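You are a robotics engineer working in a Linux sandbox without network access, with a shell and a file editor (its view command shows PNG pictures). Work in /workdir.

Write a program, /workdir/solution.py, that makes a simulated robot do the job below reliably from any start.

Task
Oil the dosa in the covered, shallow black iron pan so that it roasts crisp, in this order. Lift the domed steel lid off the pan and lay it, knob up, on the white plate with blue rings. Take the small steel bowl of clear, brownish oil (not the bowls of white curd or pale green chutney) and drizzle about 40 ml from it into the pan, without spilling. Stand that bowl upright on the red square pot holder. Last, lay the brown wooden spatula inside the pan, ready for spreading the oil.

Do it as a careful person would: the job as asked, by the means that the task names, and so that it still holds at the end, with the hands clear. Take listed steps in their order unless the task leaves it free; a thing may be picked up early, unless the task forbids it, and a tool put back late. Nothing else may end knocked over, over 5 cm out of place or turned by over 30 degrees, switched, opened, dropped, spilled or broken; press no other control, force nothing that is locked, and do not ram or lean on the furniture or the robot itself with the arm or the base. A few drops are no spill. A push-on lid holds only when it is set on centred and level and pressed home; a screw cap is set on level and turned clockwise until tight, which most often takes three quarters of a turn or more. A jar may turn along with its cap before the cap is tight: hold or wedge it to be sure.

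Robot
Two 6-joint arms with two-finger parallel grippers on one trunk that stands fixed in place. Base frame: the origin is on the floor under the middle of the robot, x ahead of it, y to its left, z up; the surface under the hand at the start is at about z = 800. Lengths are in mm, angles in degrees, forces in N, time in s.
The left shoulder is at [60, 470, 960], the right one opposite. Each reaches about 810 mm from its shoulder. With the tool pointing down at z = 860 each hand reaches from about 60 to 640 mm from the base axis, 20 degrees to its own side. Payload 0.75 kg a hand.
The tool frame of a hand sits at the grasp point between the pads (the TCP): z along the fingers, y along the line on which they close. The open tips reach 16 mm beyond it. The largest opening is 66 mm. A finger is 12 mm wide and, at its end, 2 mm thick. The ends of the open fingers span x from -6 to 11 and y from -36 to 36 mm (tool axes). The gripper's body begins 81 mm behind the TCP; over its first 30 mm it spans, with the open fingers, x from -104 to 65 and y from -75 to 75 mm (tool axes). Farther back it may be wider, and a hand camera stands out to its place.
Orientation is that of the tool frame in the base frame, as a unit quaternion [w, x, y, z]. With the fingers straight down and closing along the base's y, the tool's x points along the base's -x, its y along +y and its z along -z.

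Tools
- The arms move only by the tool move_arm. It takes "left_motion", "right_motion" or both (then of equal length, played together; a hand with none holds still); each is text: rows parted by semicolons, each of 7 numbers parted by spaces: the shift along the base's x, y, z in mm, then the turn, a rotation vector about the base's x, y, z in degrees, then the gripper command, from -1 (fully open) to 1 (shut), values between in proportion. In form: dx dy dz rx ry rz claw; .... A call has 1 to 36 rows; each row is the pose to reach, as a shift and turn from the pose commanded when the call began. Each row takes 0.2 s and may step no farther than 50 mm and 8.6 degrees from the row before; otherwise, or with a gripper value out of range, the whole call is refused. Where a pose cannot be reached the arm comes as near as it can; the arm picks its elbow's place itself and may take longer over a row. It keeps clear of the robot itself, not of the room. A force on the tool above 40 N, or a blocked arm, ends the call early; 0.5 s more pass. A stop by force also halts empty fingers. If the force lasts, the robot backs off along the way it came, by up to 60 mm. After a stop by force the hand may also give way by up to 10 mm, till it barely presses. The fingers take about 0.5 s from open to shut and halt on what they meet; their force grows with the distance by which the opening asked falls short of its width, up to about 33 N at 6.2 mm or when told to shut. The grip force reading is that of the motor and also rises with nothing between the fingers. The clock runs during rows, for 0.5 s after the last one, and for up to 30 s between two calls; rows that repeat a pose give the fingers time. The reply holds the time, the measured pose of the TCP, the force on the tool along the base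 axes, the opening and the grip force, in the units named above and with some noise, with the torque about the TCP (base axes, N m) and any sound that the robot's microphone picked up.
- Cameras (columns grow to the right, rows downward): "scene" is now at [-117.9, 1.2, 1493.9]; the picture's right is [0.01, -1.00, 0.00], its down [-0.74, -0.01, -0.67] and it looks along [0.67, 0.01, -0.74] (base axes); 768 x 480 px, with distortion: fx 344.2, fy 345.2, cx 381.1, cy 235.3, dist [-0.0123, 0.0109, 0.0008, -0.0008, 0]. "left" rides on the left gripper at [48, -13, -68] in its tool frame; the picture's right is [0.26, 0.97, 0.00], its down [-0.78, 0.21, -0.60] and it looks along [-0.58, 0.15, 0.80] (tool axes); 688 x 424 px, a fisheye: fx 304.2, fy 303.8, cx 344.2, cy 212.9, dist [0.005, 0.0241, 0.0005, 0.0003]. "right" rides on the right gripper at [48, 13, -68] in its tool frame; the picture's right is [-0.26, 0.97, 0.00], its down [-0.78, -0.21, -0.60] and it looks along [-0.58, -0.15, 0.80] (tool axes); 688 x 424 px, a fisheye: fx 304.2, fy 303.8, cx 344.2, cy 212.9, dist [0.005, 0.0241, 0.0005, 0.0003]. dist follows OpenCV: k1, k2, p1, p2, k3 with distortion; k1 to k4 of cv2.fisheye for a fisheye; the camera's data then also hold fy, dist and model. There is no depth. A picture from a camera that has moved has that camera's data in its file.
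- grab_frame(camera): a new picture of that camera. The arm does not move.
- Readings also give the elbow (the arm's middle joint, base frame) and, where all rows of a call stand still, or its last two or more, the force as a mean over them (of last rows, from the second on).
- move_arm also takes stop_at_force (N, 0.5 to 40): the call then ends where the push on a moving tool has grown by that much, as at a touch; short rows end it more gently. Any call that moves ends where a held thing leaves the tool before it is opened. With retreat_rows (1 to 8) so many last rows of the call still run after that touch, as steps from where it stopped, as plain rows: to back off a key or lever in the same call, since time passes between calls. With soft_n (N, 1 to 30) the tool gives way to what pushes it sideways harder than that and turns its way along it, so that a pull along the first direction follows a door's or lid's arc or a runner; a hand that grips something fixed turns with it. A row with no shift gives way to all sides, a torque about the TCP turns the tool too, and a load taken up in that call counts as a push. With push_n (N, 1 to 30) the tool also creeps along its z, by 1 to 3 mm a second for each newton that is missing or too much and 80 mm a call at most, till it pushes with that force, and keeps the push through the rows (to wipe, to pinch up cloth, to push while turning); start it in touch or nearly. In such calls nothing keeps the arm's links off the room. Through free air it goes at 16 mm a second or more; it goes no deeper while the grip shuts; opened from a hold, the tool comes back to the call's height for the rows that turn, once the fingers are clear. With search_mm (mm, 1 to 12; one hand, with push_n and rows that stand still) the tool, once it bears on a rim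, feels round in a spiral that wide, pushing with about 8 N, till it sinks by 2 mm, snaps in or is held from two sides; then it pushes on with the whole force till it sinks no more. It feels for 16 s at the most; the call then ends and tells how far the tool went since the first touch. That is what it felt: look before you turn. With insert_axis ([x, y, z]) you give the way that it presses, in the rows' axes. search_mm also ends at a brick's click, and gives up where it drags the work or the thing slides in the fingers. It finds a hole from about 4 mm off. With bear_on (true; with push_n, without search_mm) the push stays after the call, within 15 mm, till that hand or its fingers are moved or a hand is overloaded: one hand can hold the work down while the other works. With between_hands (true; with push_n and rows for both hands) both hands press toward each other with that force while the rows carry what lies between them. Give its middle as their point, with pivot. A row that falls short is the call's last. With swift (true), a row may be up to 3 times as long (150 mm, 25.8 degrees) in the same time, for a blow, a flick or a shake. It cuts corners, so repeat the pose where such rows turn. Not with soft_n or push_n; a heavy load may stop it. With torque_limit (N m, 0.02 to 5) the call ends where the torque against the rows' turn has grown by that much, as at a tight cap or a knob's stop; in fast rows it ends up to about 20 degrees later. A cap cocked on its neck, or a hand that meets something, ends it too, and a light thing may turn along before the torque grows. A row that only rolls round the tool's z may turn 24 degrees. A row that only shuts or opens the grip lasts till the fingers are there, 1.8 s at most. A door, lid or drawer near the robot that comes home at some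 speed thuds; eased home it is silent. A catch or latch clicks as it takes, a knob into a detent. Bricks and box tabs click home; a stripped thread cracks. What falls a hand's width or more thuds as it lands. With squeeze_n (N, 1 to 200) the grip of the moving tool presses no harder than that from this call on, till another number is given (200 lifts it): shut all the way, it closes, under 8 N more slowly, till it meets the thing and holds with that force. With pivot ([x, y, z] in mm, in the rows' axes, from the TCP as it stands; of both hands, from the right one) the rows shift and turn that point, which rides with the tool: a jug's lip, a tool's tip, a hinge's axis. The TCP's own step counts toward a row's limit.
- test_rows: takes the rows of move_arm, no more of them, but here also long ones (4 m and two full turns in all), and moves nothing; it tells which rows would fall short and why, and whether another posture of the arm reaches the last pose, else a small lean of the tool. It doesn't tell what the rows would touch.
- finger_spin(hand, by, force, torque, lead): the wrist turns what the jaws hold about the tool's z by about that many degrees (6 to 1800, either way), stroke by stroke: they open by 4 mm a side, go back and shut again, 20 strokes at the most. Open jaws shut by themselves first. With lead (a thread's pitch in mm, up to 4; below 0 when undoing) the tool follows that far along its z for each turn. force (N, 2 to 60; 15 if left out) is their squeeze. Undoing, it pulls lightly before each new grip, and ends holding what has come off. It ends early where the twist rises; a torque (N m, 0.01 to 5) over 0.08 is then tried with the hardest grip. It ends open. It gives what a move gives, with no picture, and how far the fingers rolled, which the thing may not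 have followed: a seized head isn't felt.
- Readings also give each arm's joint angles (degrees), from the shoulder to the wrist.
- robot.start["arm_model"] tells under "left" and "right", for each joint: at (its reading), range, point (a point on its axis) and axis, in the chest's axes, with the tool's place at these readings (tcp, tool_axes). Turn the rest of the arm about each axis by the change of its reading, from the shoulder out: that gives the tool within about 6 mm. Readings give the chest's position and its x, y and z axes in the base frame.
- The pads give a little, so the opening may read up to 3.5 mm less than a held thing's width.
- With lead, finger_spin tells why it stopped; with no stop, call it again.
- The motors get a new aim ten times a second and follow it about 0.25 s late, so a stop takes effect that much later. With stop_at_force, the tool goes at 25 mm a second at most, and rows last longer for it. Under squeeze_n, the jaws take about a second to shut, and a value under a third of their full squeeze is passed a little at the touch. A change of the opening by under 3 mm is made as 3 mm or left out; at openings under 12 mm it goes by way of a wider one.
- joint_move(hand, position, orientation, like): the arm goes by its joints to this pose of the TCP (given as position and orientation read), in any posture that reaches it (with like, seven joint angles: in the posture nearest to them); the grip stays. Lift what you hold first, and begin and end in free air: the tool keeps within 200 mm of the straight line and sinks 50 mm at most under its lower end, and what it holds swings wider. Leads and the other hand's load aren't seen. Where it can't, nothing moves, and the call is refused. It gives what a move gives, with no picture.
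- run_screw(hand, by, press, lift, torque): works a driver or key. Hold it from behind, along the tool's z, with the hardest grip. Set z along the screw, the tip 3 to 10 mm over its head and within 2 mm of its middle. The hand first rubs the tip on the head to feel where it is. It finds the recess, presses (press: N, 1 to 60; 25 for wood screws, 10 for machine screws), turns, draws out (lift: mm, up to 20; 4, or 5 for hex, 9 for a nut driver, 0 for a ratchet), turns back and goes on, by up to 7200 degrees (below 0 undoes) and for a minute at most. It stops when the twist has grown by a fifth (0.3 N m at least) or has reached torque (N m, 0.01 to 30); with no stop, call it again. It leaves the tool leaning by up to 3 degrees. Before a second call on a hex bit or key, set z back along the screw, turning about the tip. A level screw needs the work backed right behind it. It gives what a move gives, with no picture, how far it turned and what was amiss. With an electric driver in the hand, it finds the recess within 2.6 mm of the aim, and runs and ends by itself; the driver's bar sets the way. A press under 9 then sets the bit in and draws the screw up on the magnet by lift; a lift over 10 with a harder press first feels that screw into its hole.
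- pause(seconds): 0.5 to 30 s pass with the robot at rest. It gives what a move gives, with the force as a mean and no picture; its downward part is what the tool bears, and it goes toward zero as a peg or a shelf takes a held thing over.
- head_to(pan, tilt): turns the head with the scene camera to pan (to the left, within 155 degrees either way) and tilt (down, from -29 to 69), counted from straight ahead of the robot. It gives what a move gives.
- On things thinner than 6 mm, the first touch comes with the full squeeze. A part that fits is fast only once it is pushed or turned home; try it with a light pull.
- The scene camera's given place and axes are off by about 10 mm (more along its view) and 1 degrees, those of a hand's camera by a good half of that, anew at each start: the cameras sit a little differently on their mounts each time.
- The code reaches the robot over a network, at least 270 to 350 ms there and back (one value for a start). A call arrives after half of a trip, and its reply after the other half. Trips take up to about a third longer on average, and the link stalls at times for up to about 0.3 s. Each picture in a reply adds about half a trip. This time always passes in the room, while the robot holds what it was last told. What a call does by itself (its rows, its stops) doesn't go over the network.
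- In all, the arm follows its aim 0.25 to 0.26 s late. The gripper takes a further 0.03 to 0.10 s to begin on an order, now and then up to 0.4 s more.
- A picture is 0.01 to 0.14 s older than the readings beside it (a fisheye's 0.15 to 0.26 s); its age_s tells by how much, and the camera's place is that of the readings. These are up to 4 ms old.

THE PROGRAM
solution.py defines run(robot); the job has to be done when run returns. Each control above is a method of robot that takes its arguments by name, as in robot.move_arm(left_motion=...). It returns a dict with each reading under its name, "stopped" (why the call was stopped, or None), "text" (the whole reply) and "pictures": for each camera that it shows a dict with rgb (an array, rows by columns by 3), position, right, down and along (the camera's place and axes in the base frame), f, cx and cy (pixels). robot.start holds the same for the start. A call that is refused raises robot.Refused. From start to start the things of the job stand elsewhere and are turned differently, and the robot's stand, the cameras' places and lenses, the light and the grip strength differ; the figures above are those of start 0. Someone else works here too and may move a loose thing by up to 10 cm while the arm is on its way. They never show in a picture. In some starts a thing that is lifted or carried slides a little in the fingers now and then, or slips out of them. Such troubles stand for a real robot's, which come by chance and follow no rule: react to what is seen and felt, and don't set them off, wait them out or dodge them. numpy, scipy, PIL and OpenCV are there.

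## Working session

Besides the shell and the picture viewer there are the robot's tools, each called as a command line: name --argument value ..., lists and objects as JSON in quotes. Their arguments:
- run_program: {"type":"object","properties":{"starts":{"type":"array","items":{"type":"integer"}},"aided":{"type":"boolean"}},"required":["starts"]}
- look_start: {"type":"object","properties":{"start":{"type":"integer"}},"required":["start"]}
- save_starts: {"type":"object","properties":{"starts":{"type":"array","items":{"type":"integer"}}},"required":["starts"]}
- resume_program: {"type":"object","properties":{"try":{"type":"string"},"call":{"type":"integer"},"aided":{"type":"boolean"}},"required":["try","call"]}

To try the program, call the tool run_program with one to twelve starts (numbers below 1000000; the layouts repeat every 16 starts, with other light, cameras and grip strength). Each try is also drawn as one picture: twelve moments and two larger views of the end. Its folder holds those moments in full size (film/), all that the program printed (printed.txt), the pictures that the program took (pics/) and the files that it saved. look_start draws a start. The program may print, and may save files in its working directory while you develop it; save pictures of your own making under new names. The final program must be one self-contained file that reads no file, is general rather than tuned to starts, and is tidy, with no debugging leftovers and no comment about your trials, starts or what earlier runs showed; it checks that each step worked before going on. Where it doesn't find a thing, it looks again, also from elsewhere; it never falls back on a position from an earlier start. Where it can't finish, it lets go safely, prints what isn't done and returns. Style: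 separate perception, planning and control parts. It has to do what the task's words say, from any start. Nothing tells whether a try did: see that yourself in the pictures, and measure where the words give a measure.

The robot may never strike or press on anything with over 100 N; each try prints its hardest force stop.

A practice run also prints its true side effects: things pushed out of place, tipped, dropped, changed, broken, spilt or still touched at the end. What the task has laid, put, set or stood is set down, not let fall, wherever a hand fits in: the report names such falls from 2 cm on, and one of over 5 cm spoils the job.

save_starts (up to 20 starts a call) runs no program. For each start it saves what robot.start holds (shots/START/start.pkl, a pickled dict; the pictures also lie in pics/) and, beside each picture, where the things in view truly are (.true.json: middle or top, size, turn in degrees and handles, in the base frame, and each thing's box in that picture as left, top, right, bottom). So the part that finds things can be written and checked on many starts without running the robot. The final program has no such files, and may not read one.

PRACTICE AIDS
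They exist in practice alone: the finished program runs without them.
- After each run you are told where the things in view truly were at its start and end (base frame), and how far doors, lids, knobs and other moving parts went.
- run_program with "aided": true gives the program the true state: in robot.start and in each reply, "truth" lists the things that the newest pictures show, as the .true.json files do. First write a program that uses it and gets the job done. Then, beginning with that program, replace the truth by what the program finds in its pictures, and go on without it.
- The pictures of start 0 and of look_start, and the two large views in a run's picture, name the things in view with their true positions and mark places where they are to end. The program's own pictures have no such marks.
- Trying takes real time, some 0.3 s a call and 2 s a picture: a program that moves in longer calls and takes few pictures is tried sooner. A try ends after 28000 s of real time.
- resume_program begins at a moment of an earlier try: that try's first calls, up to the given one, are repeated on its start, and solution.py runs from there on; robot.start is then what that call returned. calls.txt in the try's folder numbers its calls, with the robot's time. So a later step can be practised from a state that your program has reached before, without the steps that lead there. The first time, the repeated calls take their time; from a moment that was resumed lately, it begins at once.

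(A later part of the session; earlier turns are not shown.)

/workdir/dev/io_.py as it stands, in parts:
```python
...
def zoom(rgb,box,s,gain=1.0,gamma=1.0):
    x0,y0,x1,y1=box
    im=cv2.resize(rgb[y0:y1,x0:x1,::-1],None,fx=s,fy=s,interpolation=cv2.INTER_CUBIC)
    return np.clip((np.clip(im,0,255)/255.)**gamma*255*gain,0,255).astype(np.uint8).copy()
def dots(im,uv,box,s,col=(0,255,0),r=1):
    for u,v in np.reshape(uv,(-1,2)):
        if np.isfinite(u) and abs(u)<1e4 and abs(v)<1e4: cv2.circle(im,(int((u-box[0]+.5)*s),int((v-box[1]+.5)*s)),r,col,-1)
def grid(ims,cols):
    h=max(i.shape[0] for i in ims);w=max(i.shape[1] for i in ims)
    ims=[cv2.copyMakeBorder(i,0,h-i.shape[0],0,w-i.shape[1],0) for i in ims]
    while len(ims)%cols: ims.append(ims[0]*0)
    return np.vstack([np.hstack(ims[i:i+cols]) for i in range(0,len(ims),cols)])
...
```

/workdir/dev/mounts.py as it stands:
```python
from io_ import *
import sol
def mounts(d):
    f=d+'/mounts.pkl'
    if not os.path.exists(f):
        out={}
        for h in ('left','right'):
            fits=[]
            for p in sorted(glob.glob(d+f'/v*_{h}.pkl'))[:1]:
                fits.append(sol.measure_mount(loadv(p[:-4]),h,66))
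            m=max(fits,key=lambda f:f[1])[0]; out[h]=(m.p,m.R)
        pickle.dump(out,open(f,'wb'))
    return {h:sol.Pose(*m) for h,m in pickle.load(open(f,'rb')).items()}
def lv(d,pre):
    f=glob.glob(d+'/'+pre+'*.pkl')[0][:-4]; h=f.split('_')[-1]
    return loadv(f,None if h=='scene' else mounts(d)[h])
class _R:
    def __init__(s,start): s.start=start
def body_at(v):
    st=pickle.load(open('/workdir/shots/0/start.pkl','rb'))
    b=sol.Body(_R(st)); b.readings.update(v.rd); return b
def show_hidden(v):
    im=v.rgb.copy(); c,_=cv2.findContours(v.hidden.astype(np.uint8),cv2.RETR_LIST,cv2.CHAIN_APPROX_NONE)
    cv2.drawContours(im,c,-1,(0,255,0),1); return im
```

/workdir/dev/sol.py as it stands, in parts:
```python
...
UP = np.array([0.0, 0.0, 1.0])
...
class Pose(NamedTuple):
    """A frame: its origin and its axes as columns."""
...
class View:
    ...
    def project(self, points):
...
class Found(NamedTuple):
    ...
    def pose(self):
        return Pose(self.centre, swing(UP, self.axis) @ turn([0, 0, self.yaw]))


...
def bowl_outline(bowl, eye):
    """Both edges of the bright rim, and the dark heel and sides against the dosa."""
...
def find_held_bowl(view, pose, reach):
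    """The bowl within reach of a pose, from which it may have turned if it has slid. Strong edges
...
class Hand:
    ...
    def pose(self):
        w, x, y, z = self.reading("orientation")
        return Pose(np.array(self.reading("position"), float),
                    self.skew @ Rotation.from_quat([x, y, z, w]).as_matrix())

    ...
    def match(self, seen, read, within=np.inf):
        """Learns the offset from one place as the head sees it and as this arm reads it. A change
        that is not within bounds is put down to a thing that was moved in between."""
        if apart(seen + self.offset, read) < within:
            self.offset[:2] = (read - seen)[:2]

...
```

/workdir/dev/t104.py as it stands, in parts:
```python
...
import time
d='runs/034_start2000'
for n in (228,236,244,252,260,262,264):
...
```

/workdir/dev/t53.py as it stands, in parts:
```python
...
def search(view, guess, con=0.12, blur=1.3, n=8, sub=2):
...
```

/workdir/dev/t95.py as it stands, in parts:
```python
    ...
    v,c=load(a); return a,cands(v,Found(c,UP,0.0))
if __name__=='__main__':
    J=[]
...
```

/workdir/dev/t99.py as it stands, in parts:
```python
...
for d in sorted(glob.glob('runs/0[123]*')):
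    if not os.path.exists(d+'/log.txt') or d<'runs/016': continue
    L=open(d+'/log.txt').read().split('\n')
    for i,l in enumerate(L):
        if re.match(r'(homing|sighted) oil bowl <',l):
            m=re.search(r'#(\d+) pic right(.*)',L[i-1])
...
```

View /tmp/m2.png

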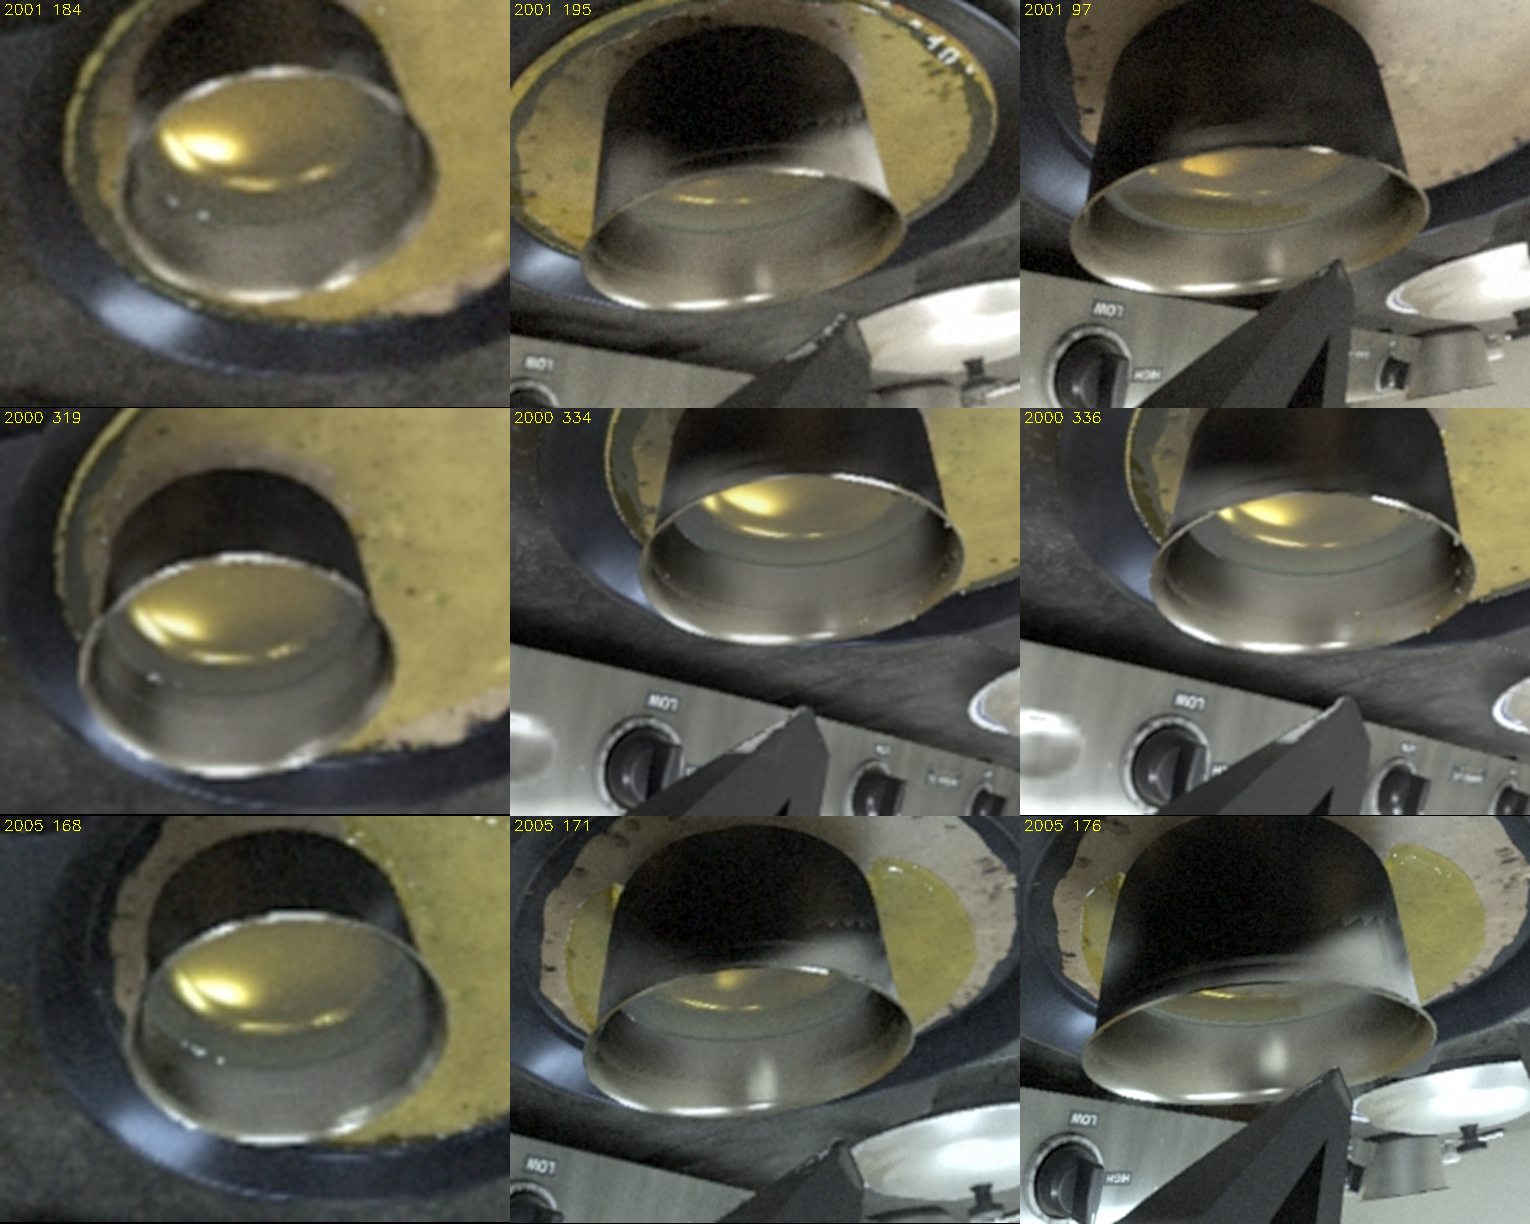

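```bash
cd /workdir && cat > dev/t106.py <<'E'
from mounts import *
import re
from sol import *
from multiprocessing import Pool
def dataset(runs):
    J=[]
    for d in runs:
        mounts(d); L=open(d+'/log.txt').read().split('\n'); on=False
        for i,l in enumerate(L):
            on=on or l.startswith('TROUBLE')
            if on and re.match(r'(homing|sighted) oil bowl',l):
                m=re.search(r"#(\d+) pic right \('steel oil', \[(.*?)\]",L[i-1])
                if m: J.append((d,int(m.group(1)),l.split()[0],np.array(m.group(2).split(','),float)+[0,0,30]))
    return J
def job(j):
    d,n,kind,c=j; v=lv(d,'v%03d'%n)
    f=find_held_bowl(v,Pose(c,np.eye(3)),30)
    u=v.project(f.centre-20*UP).astype(int); h=int(min(170,max(70,75*300/np.linalg.norm(c-v.pose.p))))
    y0=max(u[1]-int(h*.8),0); x0=max(u[0]-h,0); box=(x0,y0,x0+2*h,y0+int(1.6*h)); im=zoom(v.rgb,box,100/h,1,0.75)
    dots(im,v.project(bowl_outline(f,v.pose.p)[0])[::2],box,100/h,(0,255,0),1); cv2.putText(im,'%s %d %.2f'%(d[-4:],n,f.support),(3,12),0,0.4,(0,255,255),1)
    return j,(f.centre,f.axis,f.support),im
if __name__=='__main__':
    J=dataset(['runs/034_start2000']+sorted(glob.glob('runs/035*')))
    with Pool(2) as p: R=p.map(job,J,2)
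    pickle.dump([r[:2] for r in R],open('/tmp/loose.pkl','wb'))
    print(len(R)); cv2.imwrite('/tmp/m2.png',grid([r[2] for r in R],10))
E
PYTHONPATH=dev:$PYTHONPATH OMP_NUM_THREADS=1 python3 dev/t106.py
```

```text
85
```

View /tmp/m2.png

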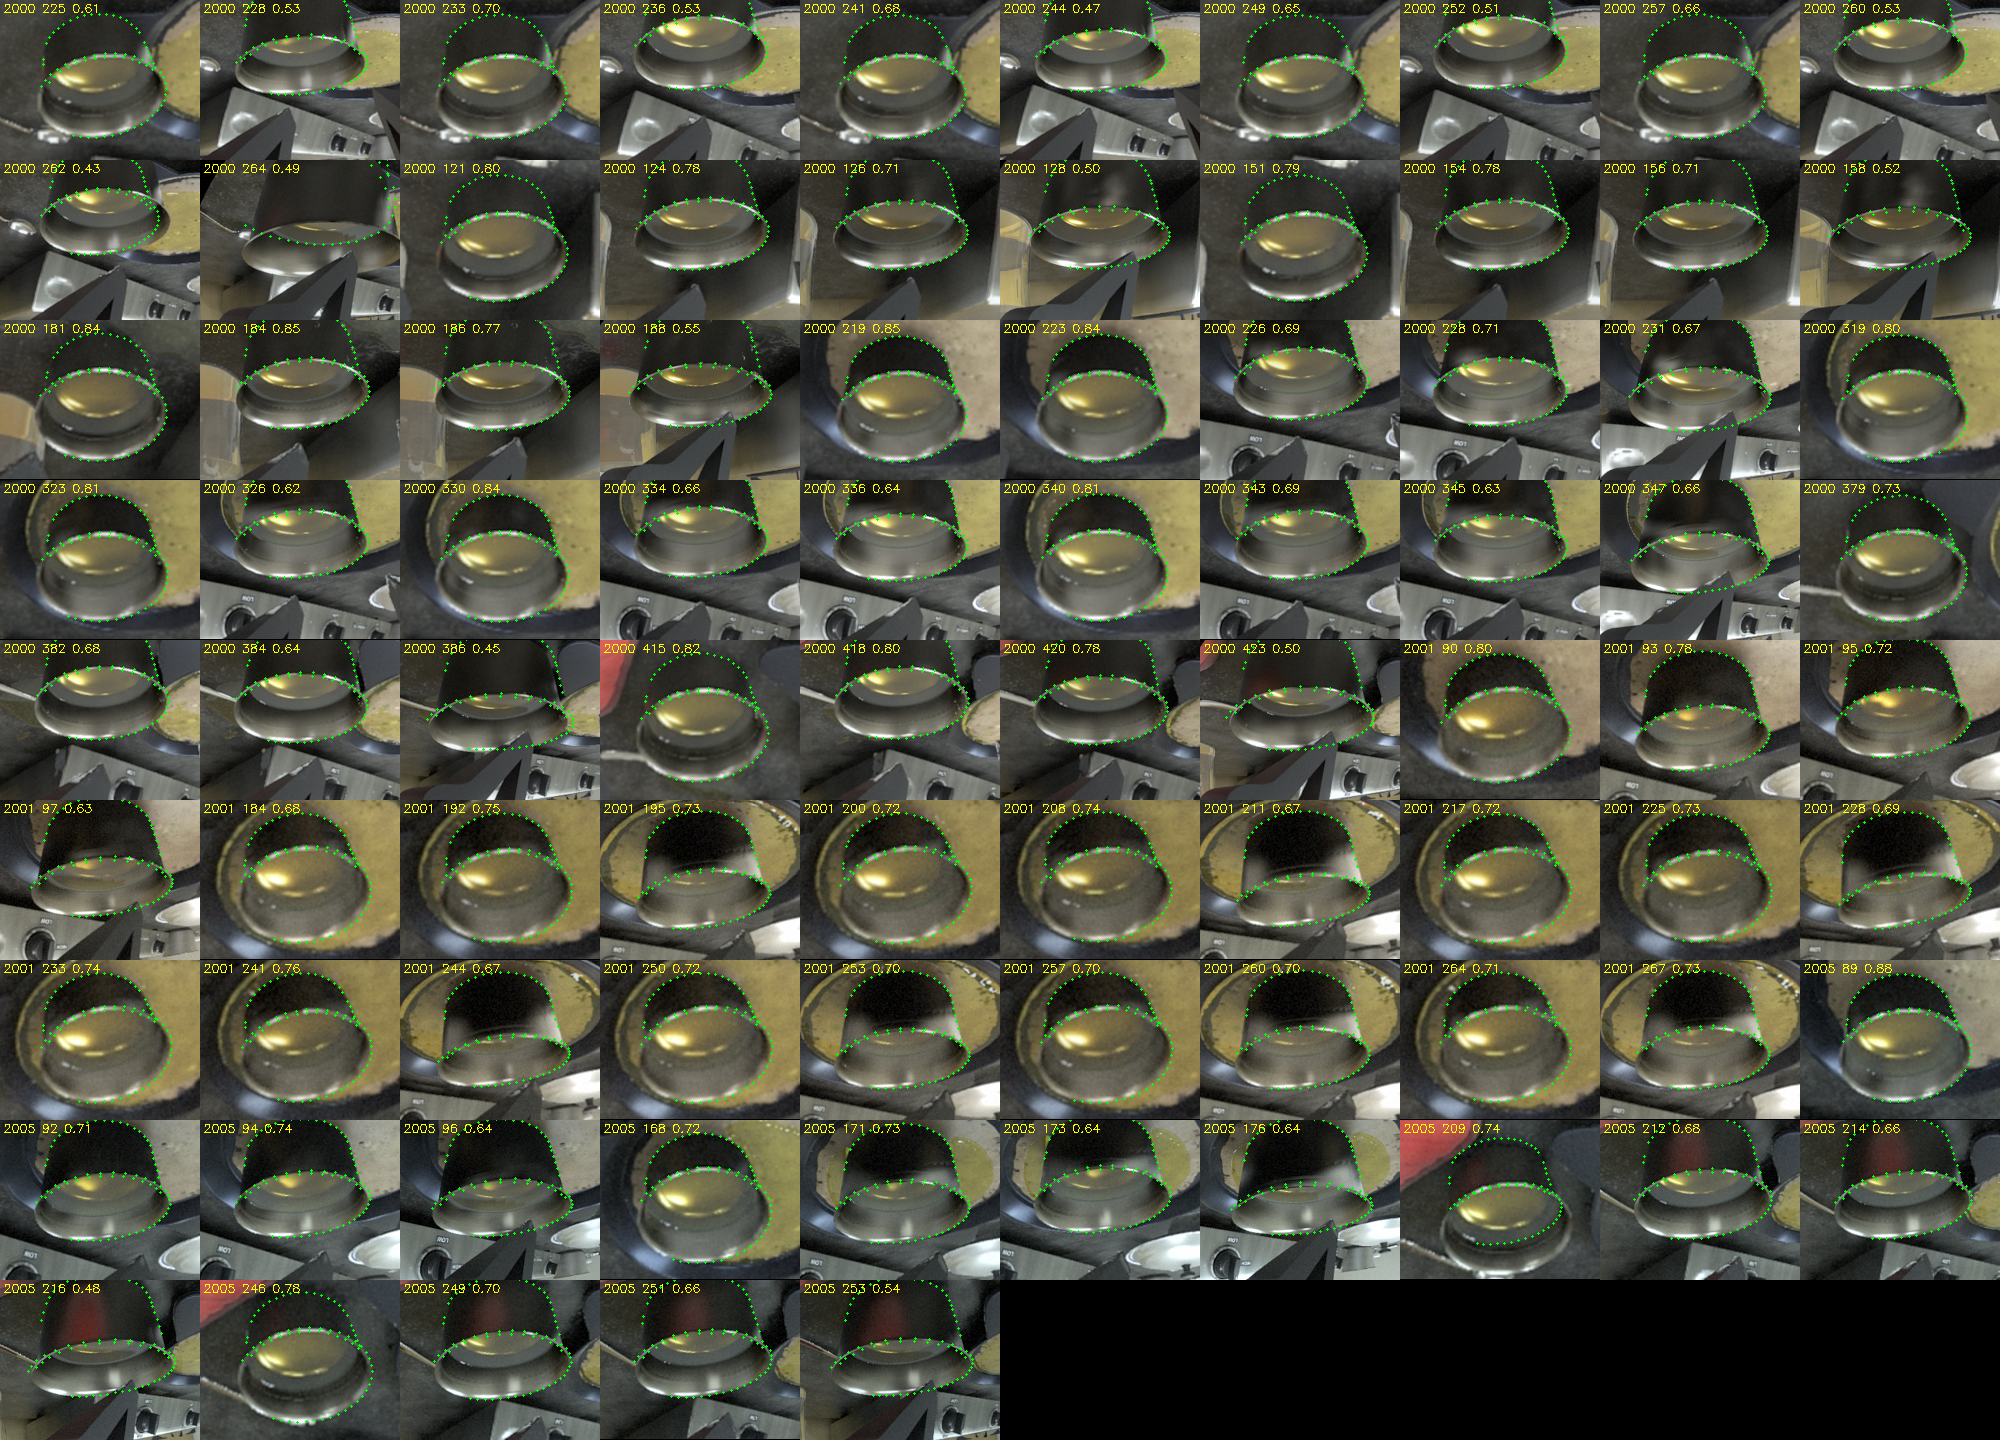

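```bash
cd /workdir; md5sum solution.py dev/final_a.py; wc -l src/*.py; cat src/5_job.py
```

```text
85b77a6995551ad93dd903d4cf4d3bb5  solution.py
85b77a6995551ad93dd903d4cf4d3bb5  dev/final_a.py
  197 src/1_geometry.py
  160 src/2a_fit.py
  281 src/2b_things.py
  105 src/2c_oil.py
   78 src/3a_arm.py
  209 src/3b_poses.py
  263 src/4_control.py
  472 src/5_job.py
 1765 total
# --------------------------------------------------------------------------------------
# Control: the steps of the job
# --------------------------------------------------------------------------------------
class Job:
    """Each step can be begun again from whatever state a trouble has left."""

    def __init__(self, robot):
        self.body = Body(robot)
        self.left, self.right = self.body.left, self.body.right
        self.plate = self.pan = self.holder = None
        self.dose = Dose()
        self.gauged = None  # the bowl's pose in the right tool's frame, as the left camera saw it
        self.mishaps = (Trouble, robot.Refused, ValueError)  # the last from a fit that breaks down

    # Looking ---------------------------------------------------------------------------
    def rest(self, hand):
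        """Lifts an empty hand clear of everything and takes it out of the head's view."""
        if np.linalg.norm(hand.pose.p - rest_pose(hand).p) > 40:
            if hand.pose.p[2] < 920:
                hand.reach(hand.pose.shifted(50 * UP), GENTLE, within=12, tries=2)
                hand.draw_in()
            hand.claw = -1.0
            hand.move(rest_pose(hand))

    def wake(self):
        """Finds out how each camera sits."""
        for hand in (self.left, self.right):
            self.rest(hand)
            best = 0.6
            for pose in wall_poses(hand):
                hand.move(pose)
                mount, support = measure_mount(hand.picture(), hand.name, hand.opening)
                log("mount", hand.name, mount.p - STATED_MOUNT[hand.name].p, support)  #DEV
                if support > best:
                    hand.mount, best = mount, support
                if best > 0.92:
                    break
            self.rest(hand)
        self.body.head_ahead += nearer_than_stated(self.body.look())
        log("head ahead", self.body.head_ahead)  #DEV

    def outlooks(self):
        """Views of the counter, from the head first and then from each free hand."""
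        free = [hand for hand in (self.right, self.left) if not hand.load]
        for hand in free:
            self.rest(hand)
        for pan in (0, -20, 20):
            yield self.body.look(pan)
        if len(free) == 2:
            for hand in free:
                for pose in search_poses(hand):
                    hand.move(pose)
                    yield hand.look()
                self.rest(hand)

    def locate(self, thing):
        for view in self.outlooks():
            found = find(view, thing)
            if found:
                log("located", thing.name, found)  #DEV
                return found
        raise Trouble(f"the {thing.name} was not found")

    def dropped(self, hand, *looks):
        """A thing, by the first of its looks that fits, near where it left a hand's fingers."""
        parted = hand.parted.get(looks[0].name)
        for view in islice(self.outlooks(), 3 if parted else 0):
            for thing in looks:
                found = find(view, thing, parted.p - hand.offset, (70, 70), heading_of(parted.R[:, 0]))
                if found:
                    log("dropped", thing.name, found)  #DEV
                    return found._replace(thing=looks[-1])
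        return None

    def sight(self, hand, thing, near, reach, yaw=None):
        """Finds a level thing in a hand's picture, and the hand's own tilt by it."""
        found = find(hand.look(), thing, near, (reach, reach), yaw)
        log("sighted", thing.name, found)  #DEV
        if not found:
            raise Trouble(f"the {thing.name} is not where it was seen")
        return hand.level_by(found)

    def followed(self, found, view=None):
        """A thing at its new place, if the head sees past the arms that it has been moved."""
        view = (view or self.body.look()).without(*self.left.bulk(), *self.right.bulk())
        seen = find(view, found.thing.known(), found.centre, (125, 125))
        log("followed", found.thing.name, seen)  #DEV
        if not seen:
            return found
        in_sight = view.shows(view.project(seen.pose.out(seen.thing.outline))).mean()
        return seen if apart(seen.centre, found.centre) > (10 if in_sight > 0.7 else 22) else found

    def bring(self, hand, target, route_to, pace, looks=None):
        """Carries a load over a target. The head then checks where the target lies and, given the
        load's looks in the hand, where that is; the hand follows till both agree."""
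        for _ in range(5):
            goal = target.centre + hand.offset
            route = list(route_to(goal))
            hand.convey(route + route[-1:], pace)
            view, load = self.body.look(), hand.load_pose.p
            near = load - hand.offset
            seen = looks and find(view, looks._replace(height=near[2]), near, (70, 70))
            log("in hand", seen, load, hand.offset)  #DEV
            if seen:
                hand.match(seen.centre, load, 50)
            target = self.followed(target, view)
            if apart(goal, target.centre + hand.offset) < 6:
                return target
        raise Trouble(f"the {target.thing.name} does not stay in its place")

    def home_in(self, hand, found, grip_of, back, up, tilt, reach=(24, 16)):
        """Hovers off a thing till the hand's camera finds it where it was expected."""
        for _ in range(4):
            hand.reach(standing_off(grip_of(found), back, up), STEADY, within=4, tries=2)
            seen = follow_up(hand.look(), found.thing, found, reach, tilt)
            log("homing", found.thing.name, seen)  #DEV
            settled = np.linalg.norm(seen.centre - found.centre) < 10
            if settled and seen.support > 0.55:
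                return seen if seen.support > 0.7 else found
            if seen.support < 0.65:
                break
            found = seen._replace(axis=found.axis)
        raise Trouble(f"the {found.thing.name} is not where it was seen")

    def lies_on(self, hand, thing, target, within):
        """Whether the head sees a thing on the middle of a target. If it is off, the hand that
        laid it there learns by how much."""
        view = next(self.outlooks())
        found = find(view, thing, target.centre, (125, 125))
        if not found:
            return False
        target = self.followed(target, view.without(found.pose.out(thing.bulk)))
        log("lies", thing.name, found, apart(found.centre, target.centre))  #DEV
        if apart(found.centre, target.centre) > within and thing.name in hand.parted:
            hand.match(found.centre, hand.parted[thing.name].p)
        return apart(found.centre, target.centre) <= within

    def set_down(self, hand, rise):
        """Sets the load down on something that is about rise higher than its usual ground."""
        if not hand.lower(hand.load_pose.p[2] - hand.offset[2] - hand.load.height - rise, 36):
            raise Trouble(f"the {hand.load.name} met nothing as it went down")
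        hand.release()
        self.rest(hand)

    # The lid ---------------------------------------------------------------------------
    def take_lid(self):
        hand = self.left
        seen = self.dropped(hand, KNOB) or self.locate(LID)
        knob = Found(hand.level(seen.centre + hand.offset, KNOB.height), UP, 0.0, thing=KNOB)
        hand.move(standing_off(knob_grip(hand, knob.centre), 50, 120))
        view = hand.look()
        lid = find(view, LID, knob.centre, (130, 130)) if seen.thing is LID else None
        log("sighted lid", lid)  #DEV
        tilt = 0.7 if lid else 4.0
        if lid:
            lid = hand.level_by(lid)
            knob = lid._replace(centre=lid.centre + KNOB_RISE * lid.axis, thing=KNOB)
        else:
            knob = follow_up(view, KNOB, knob, (45, 25), tilt)
        knob = self.home_in(hand, knob, lambda found: knob_grip(hand, found.centre), 0, 38, tilt)
        if KNOB.name not in hand.parted:
            hand.match(self.followed(seen).centre, knob.centre)
            self.right.offset[:2] = hand.offset[:2]  # the head's share of it holds for both
            hand.offset[2] = knob.centre[2] - KNOB.height
        hand.reach(knob_grip(hand, knob.centre), GENTLE)
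        hand.grasp(KNOB, knob._replace(centre=hand.pose.p + UP).pose, 22, 40)
        if not lid:
            hand.move(hand.pose.shifted(out_from_under(knob, self.plate.centre + hand.offset)), GENTLE)
        hand.carry(upright(hand.level(hand.load_pose.p, KNOB.height + LID_LIFT), 0), GENTLE)

    def lay_lid(self):
        hand = self.left
        if not hand.load:
            self.plate = self.followed(self.plate) if self.plate else self.locate(PLATE)
            self.take_lid()

        def route_to(plate):
            for point in spaced([hand.load_pose.p, plate], 50):
                yield upright(hand.level(point, KNOB.height + LID_LIFT), 0)

        self.plate = self.bring(hand, self.plate, route_to, STEADY)
        self.set_down(hand, -2)

    def lid_is_laid(self):
        return self.lies_on(self.left, KNOB, self.plate, 22)

    # The oil ---------------------------------------------------------------------------
    def sight_bowl(self):
        """The bowl as the right hand sees it where it left the fingers, if it has. Otherwise the
        head has to find it first, and what the head saw is returned as well."""
        hand = self.right
        if BOWL.name in hand.parted:
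            near = hand.parted[BOWL.name].p
            ground = ground_under(near + circle(35), self.pan.centre + hand.offset).max()
            near = hand.level(near, ground + BOWL_DEPTH)
            hand.move(bowl_overlook(near))
            bowl = find(hand.look(), LOOSE_BOWL._replace(height=near[2]), near, (70, 70))
            log("sighted oil bowl", bowl)  #DEV
            if bowl:
                return hand.level_by(bowl), None
        seen = self.locate(BOWL)
        near = at_height(seen.centre + hand.offset, BOWL.height)
        hand.move(bowl_overlook(near))
        return self.sight(hand, BOWL, near, 160), seen

    def grasp_bowl(self):
        hand = self.right
        bowl, seen = self.sight_bowl()
        hand.set_opening(BOWL_OPENING)

        def grip_of(found):
            return bowl_grip(hand, found)

        bowl = hand.level_by(self.home_in(hand, bowl, grip_of, 45, 75, 2))
        if seen:
            hand.match(seen.centre, bowl.centre, 40)
        bowl = self.home_in(hand, bowl, grip_of, 10, 36, 1, (6, 6))
        if seen:
            hand.offset[2] = bowl.centre[2] - BOWL.height
        grip = grip_of(bowl)
        hand.reach(standing_off(grip, 0, 22), GENTLE, within=3)
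        hand.reach(grip, GENTLE, within=3, tries=3)
        hand.grasp(BOWL, bowl._replace(yaw=heading_of_tool(grip)).pose, 3.3, 12)
        hand.held = hand.held.turned(BOWL_SAG * hand.held.R[:, 0], np.zeros(3))
        return bowl.centre

    def take_bowl(self):
        """A bowl that stands too far out for a deep grip is first set down nearer. From there it
        has less room before the spoon, so it is lifted higher."""
        hand = self.right
        for may_shift in (True, False):
            lift = 24 if BOWL.name in hand.parted else 14
            rim = self.grasp_bowl()
            shallow = lean_of(hand.pose) > BOWL_LEAN + 5
            heading = bowl_heading(hand, rim)
            hand.carry(upright(rim + lift * UP, heading), GENTLE, tries=4)
            hand.draw_in()
            if not (shallow and may_shift):
                hand.convey([upright(at_height(hand.load_pose.p, rim[2] + 26), heading)], GENTLE)
                break
            hand.convey((upright(at_height(point, rim[2] + 14), heading)
                         for point in spaced([hand.load_pose.p, rim - [46, 0, 0]], 18)), GENTLE)
            self.set_down(hand, 0)

    def gauge(self, place, askew):
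        """The depth of the oil in the held bowl, once two looks agree on it. Between them the bowl
        is set upright, if it leans more than askew, and rocked so that it settles in the fingers."""
        hand, depths = self.right, []
        for _ in range(6):
            view, pose = self.left.look(), hand.load_pose
            bowl = find_held_bowl(view, pose, 39)
            oil = find_oil(view, bowl)
            log("gauge", bowl, "off", bowl.centre - pose.p, "read", pose.R[:2, 2] * 57.3, "depth", oil.depth, oil.up[:2] * 57.3, oil.tinge)  #DEV
            if bowl.support < HELD_BOWL_SUPPORT or oil.tinge < 0.02:
                self.left.move(self.left.pose.shifted(12 * UP), GENTLE)
                continue
            depths.append(oil.depth)
            self.gauged = hand.pose.inverse().then(bowl.pose)
            axis = swing(oil.up, UP) @ bowl.axis
            if angle_between(axis, pose.R[:, 2]) > askew:
                hand.held = hand.pose.inverse().then(Pose(pose.p, swing(pose.R[:, 2], axis) @ pose.R))
                askew = 4
            elif len(depths) > 1 and abs(depths[-1] - depths[-2]) < 0.5:
                return float(np.mean(depths[-2:]))
            hand.convey([tipped(place, 6), place.shifted(3 * UP), place], GENTLE)
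            self.body.call("pause", seconds=1.5)
        if not depths:
            raise Trouble("the oil in the bowl cannot be seen")
        return float(np.median(depths))

    def bowl_has_slid(self):
        """Whether the bowl has turned in the fingers since it was gauged."""
        pose = self.right.pose.then(self.gauged)
        bowl = find_held_bowl(self.left.look(), pose, 15)
        log("slid?", bowl, bowl.centre - pose.p, angle_between(bowl.axis, pose.R[:, 2]))  #DEV
        return bowl.support >= HELD_BOWL_SUPPORT and angle_between(bowl.axis, pose.R[:, 2]) > 5.5

    def level_and_gauge(self, place):
        self.right.convey([place.shifted(5 * UP), place], (8, 3))
        self.body.call("pause", seconds=2)
        return self.gauge(place, 4)

    def drizzle(self, place, angle):
        """Tips the bowl slowly the last of the way, lets the oil run and gauges what has gone."""
        hand = self.right
        hand.convey([tipped(place, angle - 1.5), tipped(place, angle)], CREEP)
        self.body.call("pause", seconds=4)
        farthest, before = hand.pose, angle_between(hand.load_pose.R[:, 2], UP)
        depth = self.level_and_gauge(place)
        reached = angle_between(farthest.then(hand.held).R[:, 2], UP)
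        self.dose.note(depth, reached, abs(reached - before))
        log("POUR asked", angle, "reached", before, reached, "poured", self.dose.poured, "bias", self.dose.bias)  #DEV

    def hold_over_pan(self):
        """Takes the bowl to where it pours, and the left hand to where it sees into it."""
        hand = self.right
        self.rest(self.left)
        self.pan = self.bring(hand, self.pan, lambda pan: bowl_route(
            hand, hand.load_pose.p, pouring_place(hand, pan).p, pan), GENTLE)
        place = pouring_place(hand, self.pan.centre + hand.offset)
        self.left.reach(watch_pose(self.left, place), STEADY, within=8, tries=2)
        return place

    def pour_oil(self):
        """Pours in helpings. A bowl that slides as it is tipped would give too much, so it is
        looked at before the oil reaches its lip."""
        if not self.right.load:
            self.holder = self.holder or self.locate(HOLDER)
            self.pan = self.followed(self.pan) if self.pan else self.locate(DOSA)
            self.take_bowl()
        place = self.hold_over_pan()
        self.dose.begin(self.gauge(place, 2))
        slid = False
        for _ in range(8):
            if self.dose.complete:
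                break
            if self.followed(self.pan) is not self.pan:
                place = self.hold_over_pan()
            angle = self.dose.next_angle()
            self.right.convey([tipped(place, angle - 7)], (6, 2))
            slid = not slid and self.bowl_has_slid()
            if slid:
                print("The bowl has slid in the fingers; gauging it anew.")
                self.dose.begin(self.level_and_gauge(place))
            else:
                self.drizzle(place, angle)
        self.rest(self.left)

    def oil_is_poured(self):
        return self.dose.complete

    def stand_bowl(self):
        hand = self.right
        self.holder = self.followed(self.holder)
        if not hand.load:
            self.take_bowl()
        self.holder = self.bring(hand, self.holder, lambda holder: bowl_route(
            hand, hand.load_pose.p, holder, self.pan.centre + hand.offset), GENTLE, HELD_BOWL)
        self.set_down(hand, HOLDER_THICKNESS)

    def bowl_stands(self):
        return self.lies_on(self.right, STANDING_BOWL, self.holder, 28)

    # The spatula -----------------------------------------------------------------------
    def over_spatula(self, spatula):
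        return spatula_grip(self.right, spatula._replace(axis=UP), self.pan.centre)

    def close_on_spatula(self, seen):
        """The spatula on the counter as the right hand sees it from close above."""
        hand = self.right
        near = seen._replace(centre=seen.centre + hand.offset)
        hand.move(standing_off(self.over_spatula(near), 100, 170))
        spatula = self.sight(hand, SPATULA, near.centre, 130)
        hand.set_opening(SPATULA_OPENING)
        spatula = self.home_in(hand, spatula, self.over_spatula, 45, 70, 1)
        spatula = self.home_in(hand, spatula, self.over_spatula, 0, 32, 1, (12, 8))
        hand.match(seen.centre, spatula.centre, 45)
        return spatula._replace(axis=UP)

    def close_on_handle(self, seen):
        """The same for a spatula that may lie aslant. Its handle only tells where it lies sideways."""
        hand = self.right
        spatula = at_rest(seen, self.pan.centre, self.body.eye)
        spatula = spatula._replace(centre=spatula.centre + hand.offset)
        hand.move(standing_off(self.over_spatula(spatula), 45, 130))
        hand.set_opening(SPATULA_OPENING)
        for back, up, reach in ((30, 80, 28), (0, 45, 12)):
            hand.reach(standing_off(self.over_spatula(spatula), back, up), STEADY, within=4, tries=2)
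            view = hand.look()
            fit = max((follow_up(view, HANDLE, spatula._replace(yaw=spatula.yaw + off), (reach, 10), 2)
                       for off in (-6, 0, 6)), key=lambda found: found.support)
            log("handle", spatula, fit)  #DEV
            if fit.support < HANDLE.least_support:
                raise Trouble("the spatula is not where it was seen")
            aside = toward(fit.yaw + 90)
            shift = aside * ((fit.centre - spatula.centre) @ aside)
            spatula = spatula._replace(centre=spatula.centre + shift, yaw=fit.yaw)
        return spatula

    def take_spatula(self):
        """The fingers feel for the ground under it, which tells its height best."""
        hand = self.right
        fallen = self.dropped(hand, SPATULA, LAID_SPATULA, HANDLE)
        spatula = self.close_on_handle(fallen) if fallen else self.close_on_spatula(self.locate(SPATULA))
        grip = spatula_grip(hand, spatula, self.pan.centre)
        hand.reach(standing_off(grip, 0, 14), GENTLE)
        if hand.lower(hand.pose.p[2] - grip.p[2], 6 if fallen else 16):
            hand.rise(2.0)
            spatula = spatula._replace(centre=spatula.centre + (hand.pose.p - grip.p) * UP)
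        across = hand.pose.R[:, 1]
        centred = spatula.pose.shifted(across * ((hand.pose.p - spatula.centre) @ across))
        hand.grasp(SPATULA, centred, 6, 26)
        lifted = upright(hand.level(hand.load_pose.p, SPATULA.height + 42), spatula.yaw)
        hand.convey([lifted] * 2, GENTLE)

    def lay_spatula(self):
        hand = self.right
        if not hand.load:
            self.pan = self.followed(self.pan)
            self.take_spatula()
        self.pan = self.bring(hand, self.pan, lambda pan: spatula_route(
            hand, pan, self.holder.centre + hand.offset), STEADY, HELD_SPATULA)
        hand.carry(upright(hand.level(self.pan.centre + hand.offset, LAID_SPATULA.height + 3),
                           heading_of(hand.load_pose.R[:, 0])), GENTLE)
        hand.release()
        self.rest(hand)

    def spatula_is_laid(self):
        return self.lies_on(self.right, LAID_SPATULA, self.pan, 26)

    # Troubles --------------------------------------------------------------------------
    def secure(self, hand, keep_hold):
        """Levels a load and sets it down unless it is firmly held; takes a free hand out of the way."""
        if not hand.load:
            return self.rest(hand)
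        place = upright(hand.load_pose.p, heading_of(hand.load_pose.R[:, 0]))
        if angle_between(hand.load_pose.R[:, 2], UP) > 5:
            hand.carry(place, (8, 3))
        if keep_hold and hand.firm:
            return None
        if hand.load is BOWL:
            spot = level_spot(place.p, self.pan.centre + hand.offset, self.holder.centre + hand.offset)
            hand.convey((place._replace(p=point) for point in spaced([place.p, spot], 30)), GENTLE)
        return self.set_down(hand, HOLDER_THICKNESS)

    def recover(self, keep_hold=True):
        for hand in (self.right, self.left):
            for _ in range(3):
                try:
                    self.secure(hand, keep_hold)
                    break
                except self.mishaps as trouble:
                    print(f"While clearing up: {trouble}.")

    def give_up(self):
        """Lets go of everything; the bowl goes to the pot holder if it can."""
        self.recover()
        if self.right.load is BOWL:
            self.attempt(self.stand_bowl, self.bowl_stands, tries=1)
        self.recover(keep_hold=False)

    def attempt(self, do, holds, tries=6):
        for _ in range(tries):
            try:
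                do()
                if holds():
                    return True
                print("The step did not hold; doing it again.")
            except self.mishaps as trouble:
                print(f"Trouble: {trouble}.")
                log("TROUBLE", trouble)  #DEV
                self.recover()
        return False


def run(robot):
    job = Job(robot)
    steps = [("lay the lid on the plate", job.lay_lid, job.lid_is_laid),
             ("pour the oil into the pan", job.pour_oil, job.oil_is_poured),
             ("stand the bowl on the pot holder", job.stand_bowl, job.bowl_stands),
             ("lay the spatula in the pan", job.lay_spatula, job.spatula_is_laid)]
    job.attempt(job.wake, lambda: True)
    for k, (_, do, holds) in enumerate(steps):
        if not job.attempt(do, holds):
            job.give_up()
            print("Not done:", "; ".join(step[0] for step in steps[k:]))
            return
    undone = [name for name, _, holds in steps if not holds()]
    if undone:
        print("No longer seen to hold:", "; ".join(undone))
    else:
        print(f"Done, with about {job.dose.poured:.0f} ml of oil in the pan.")
```

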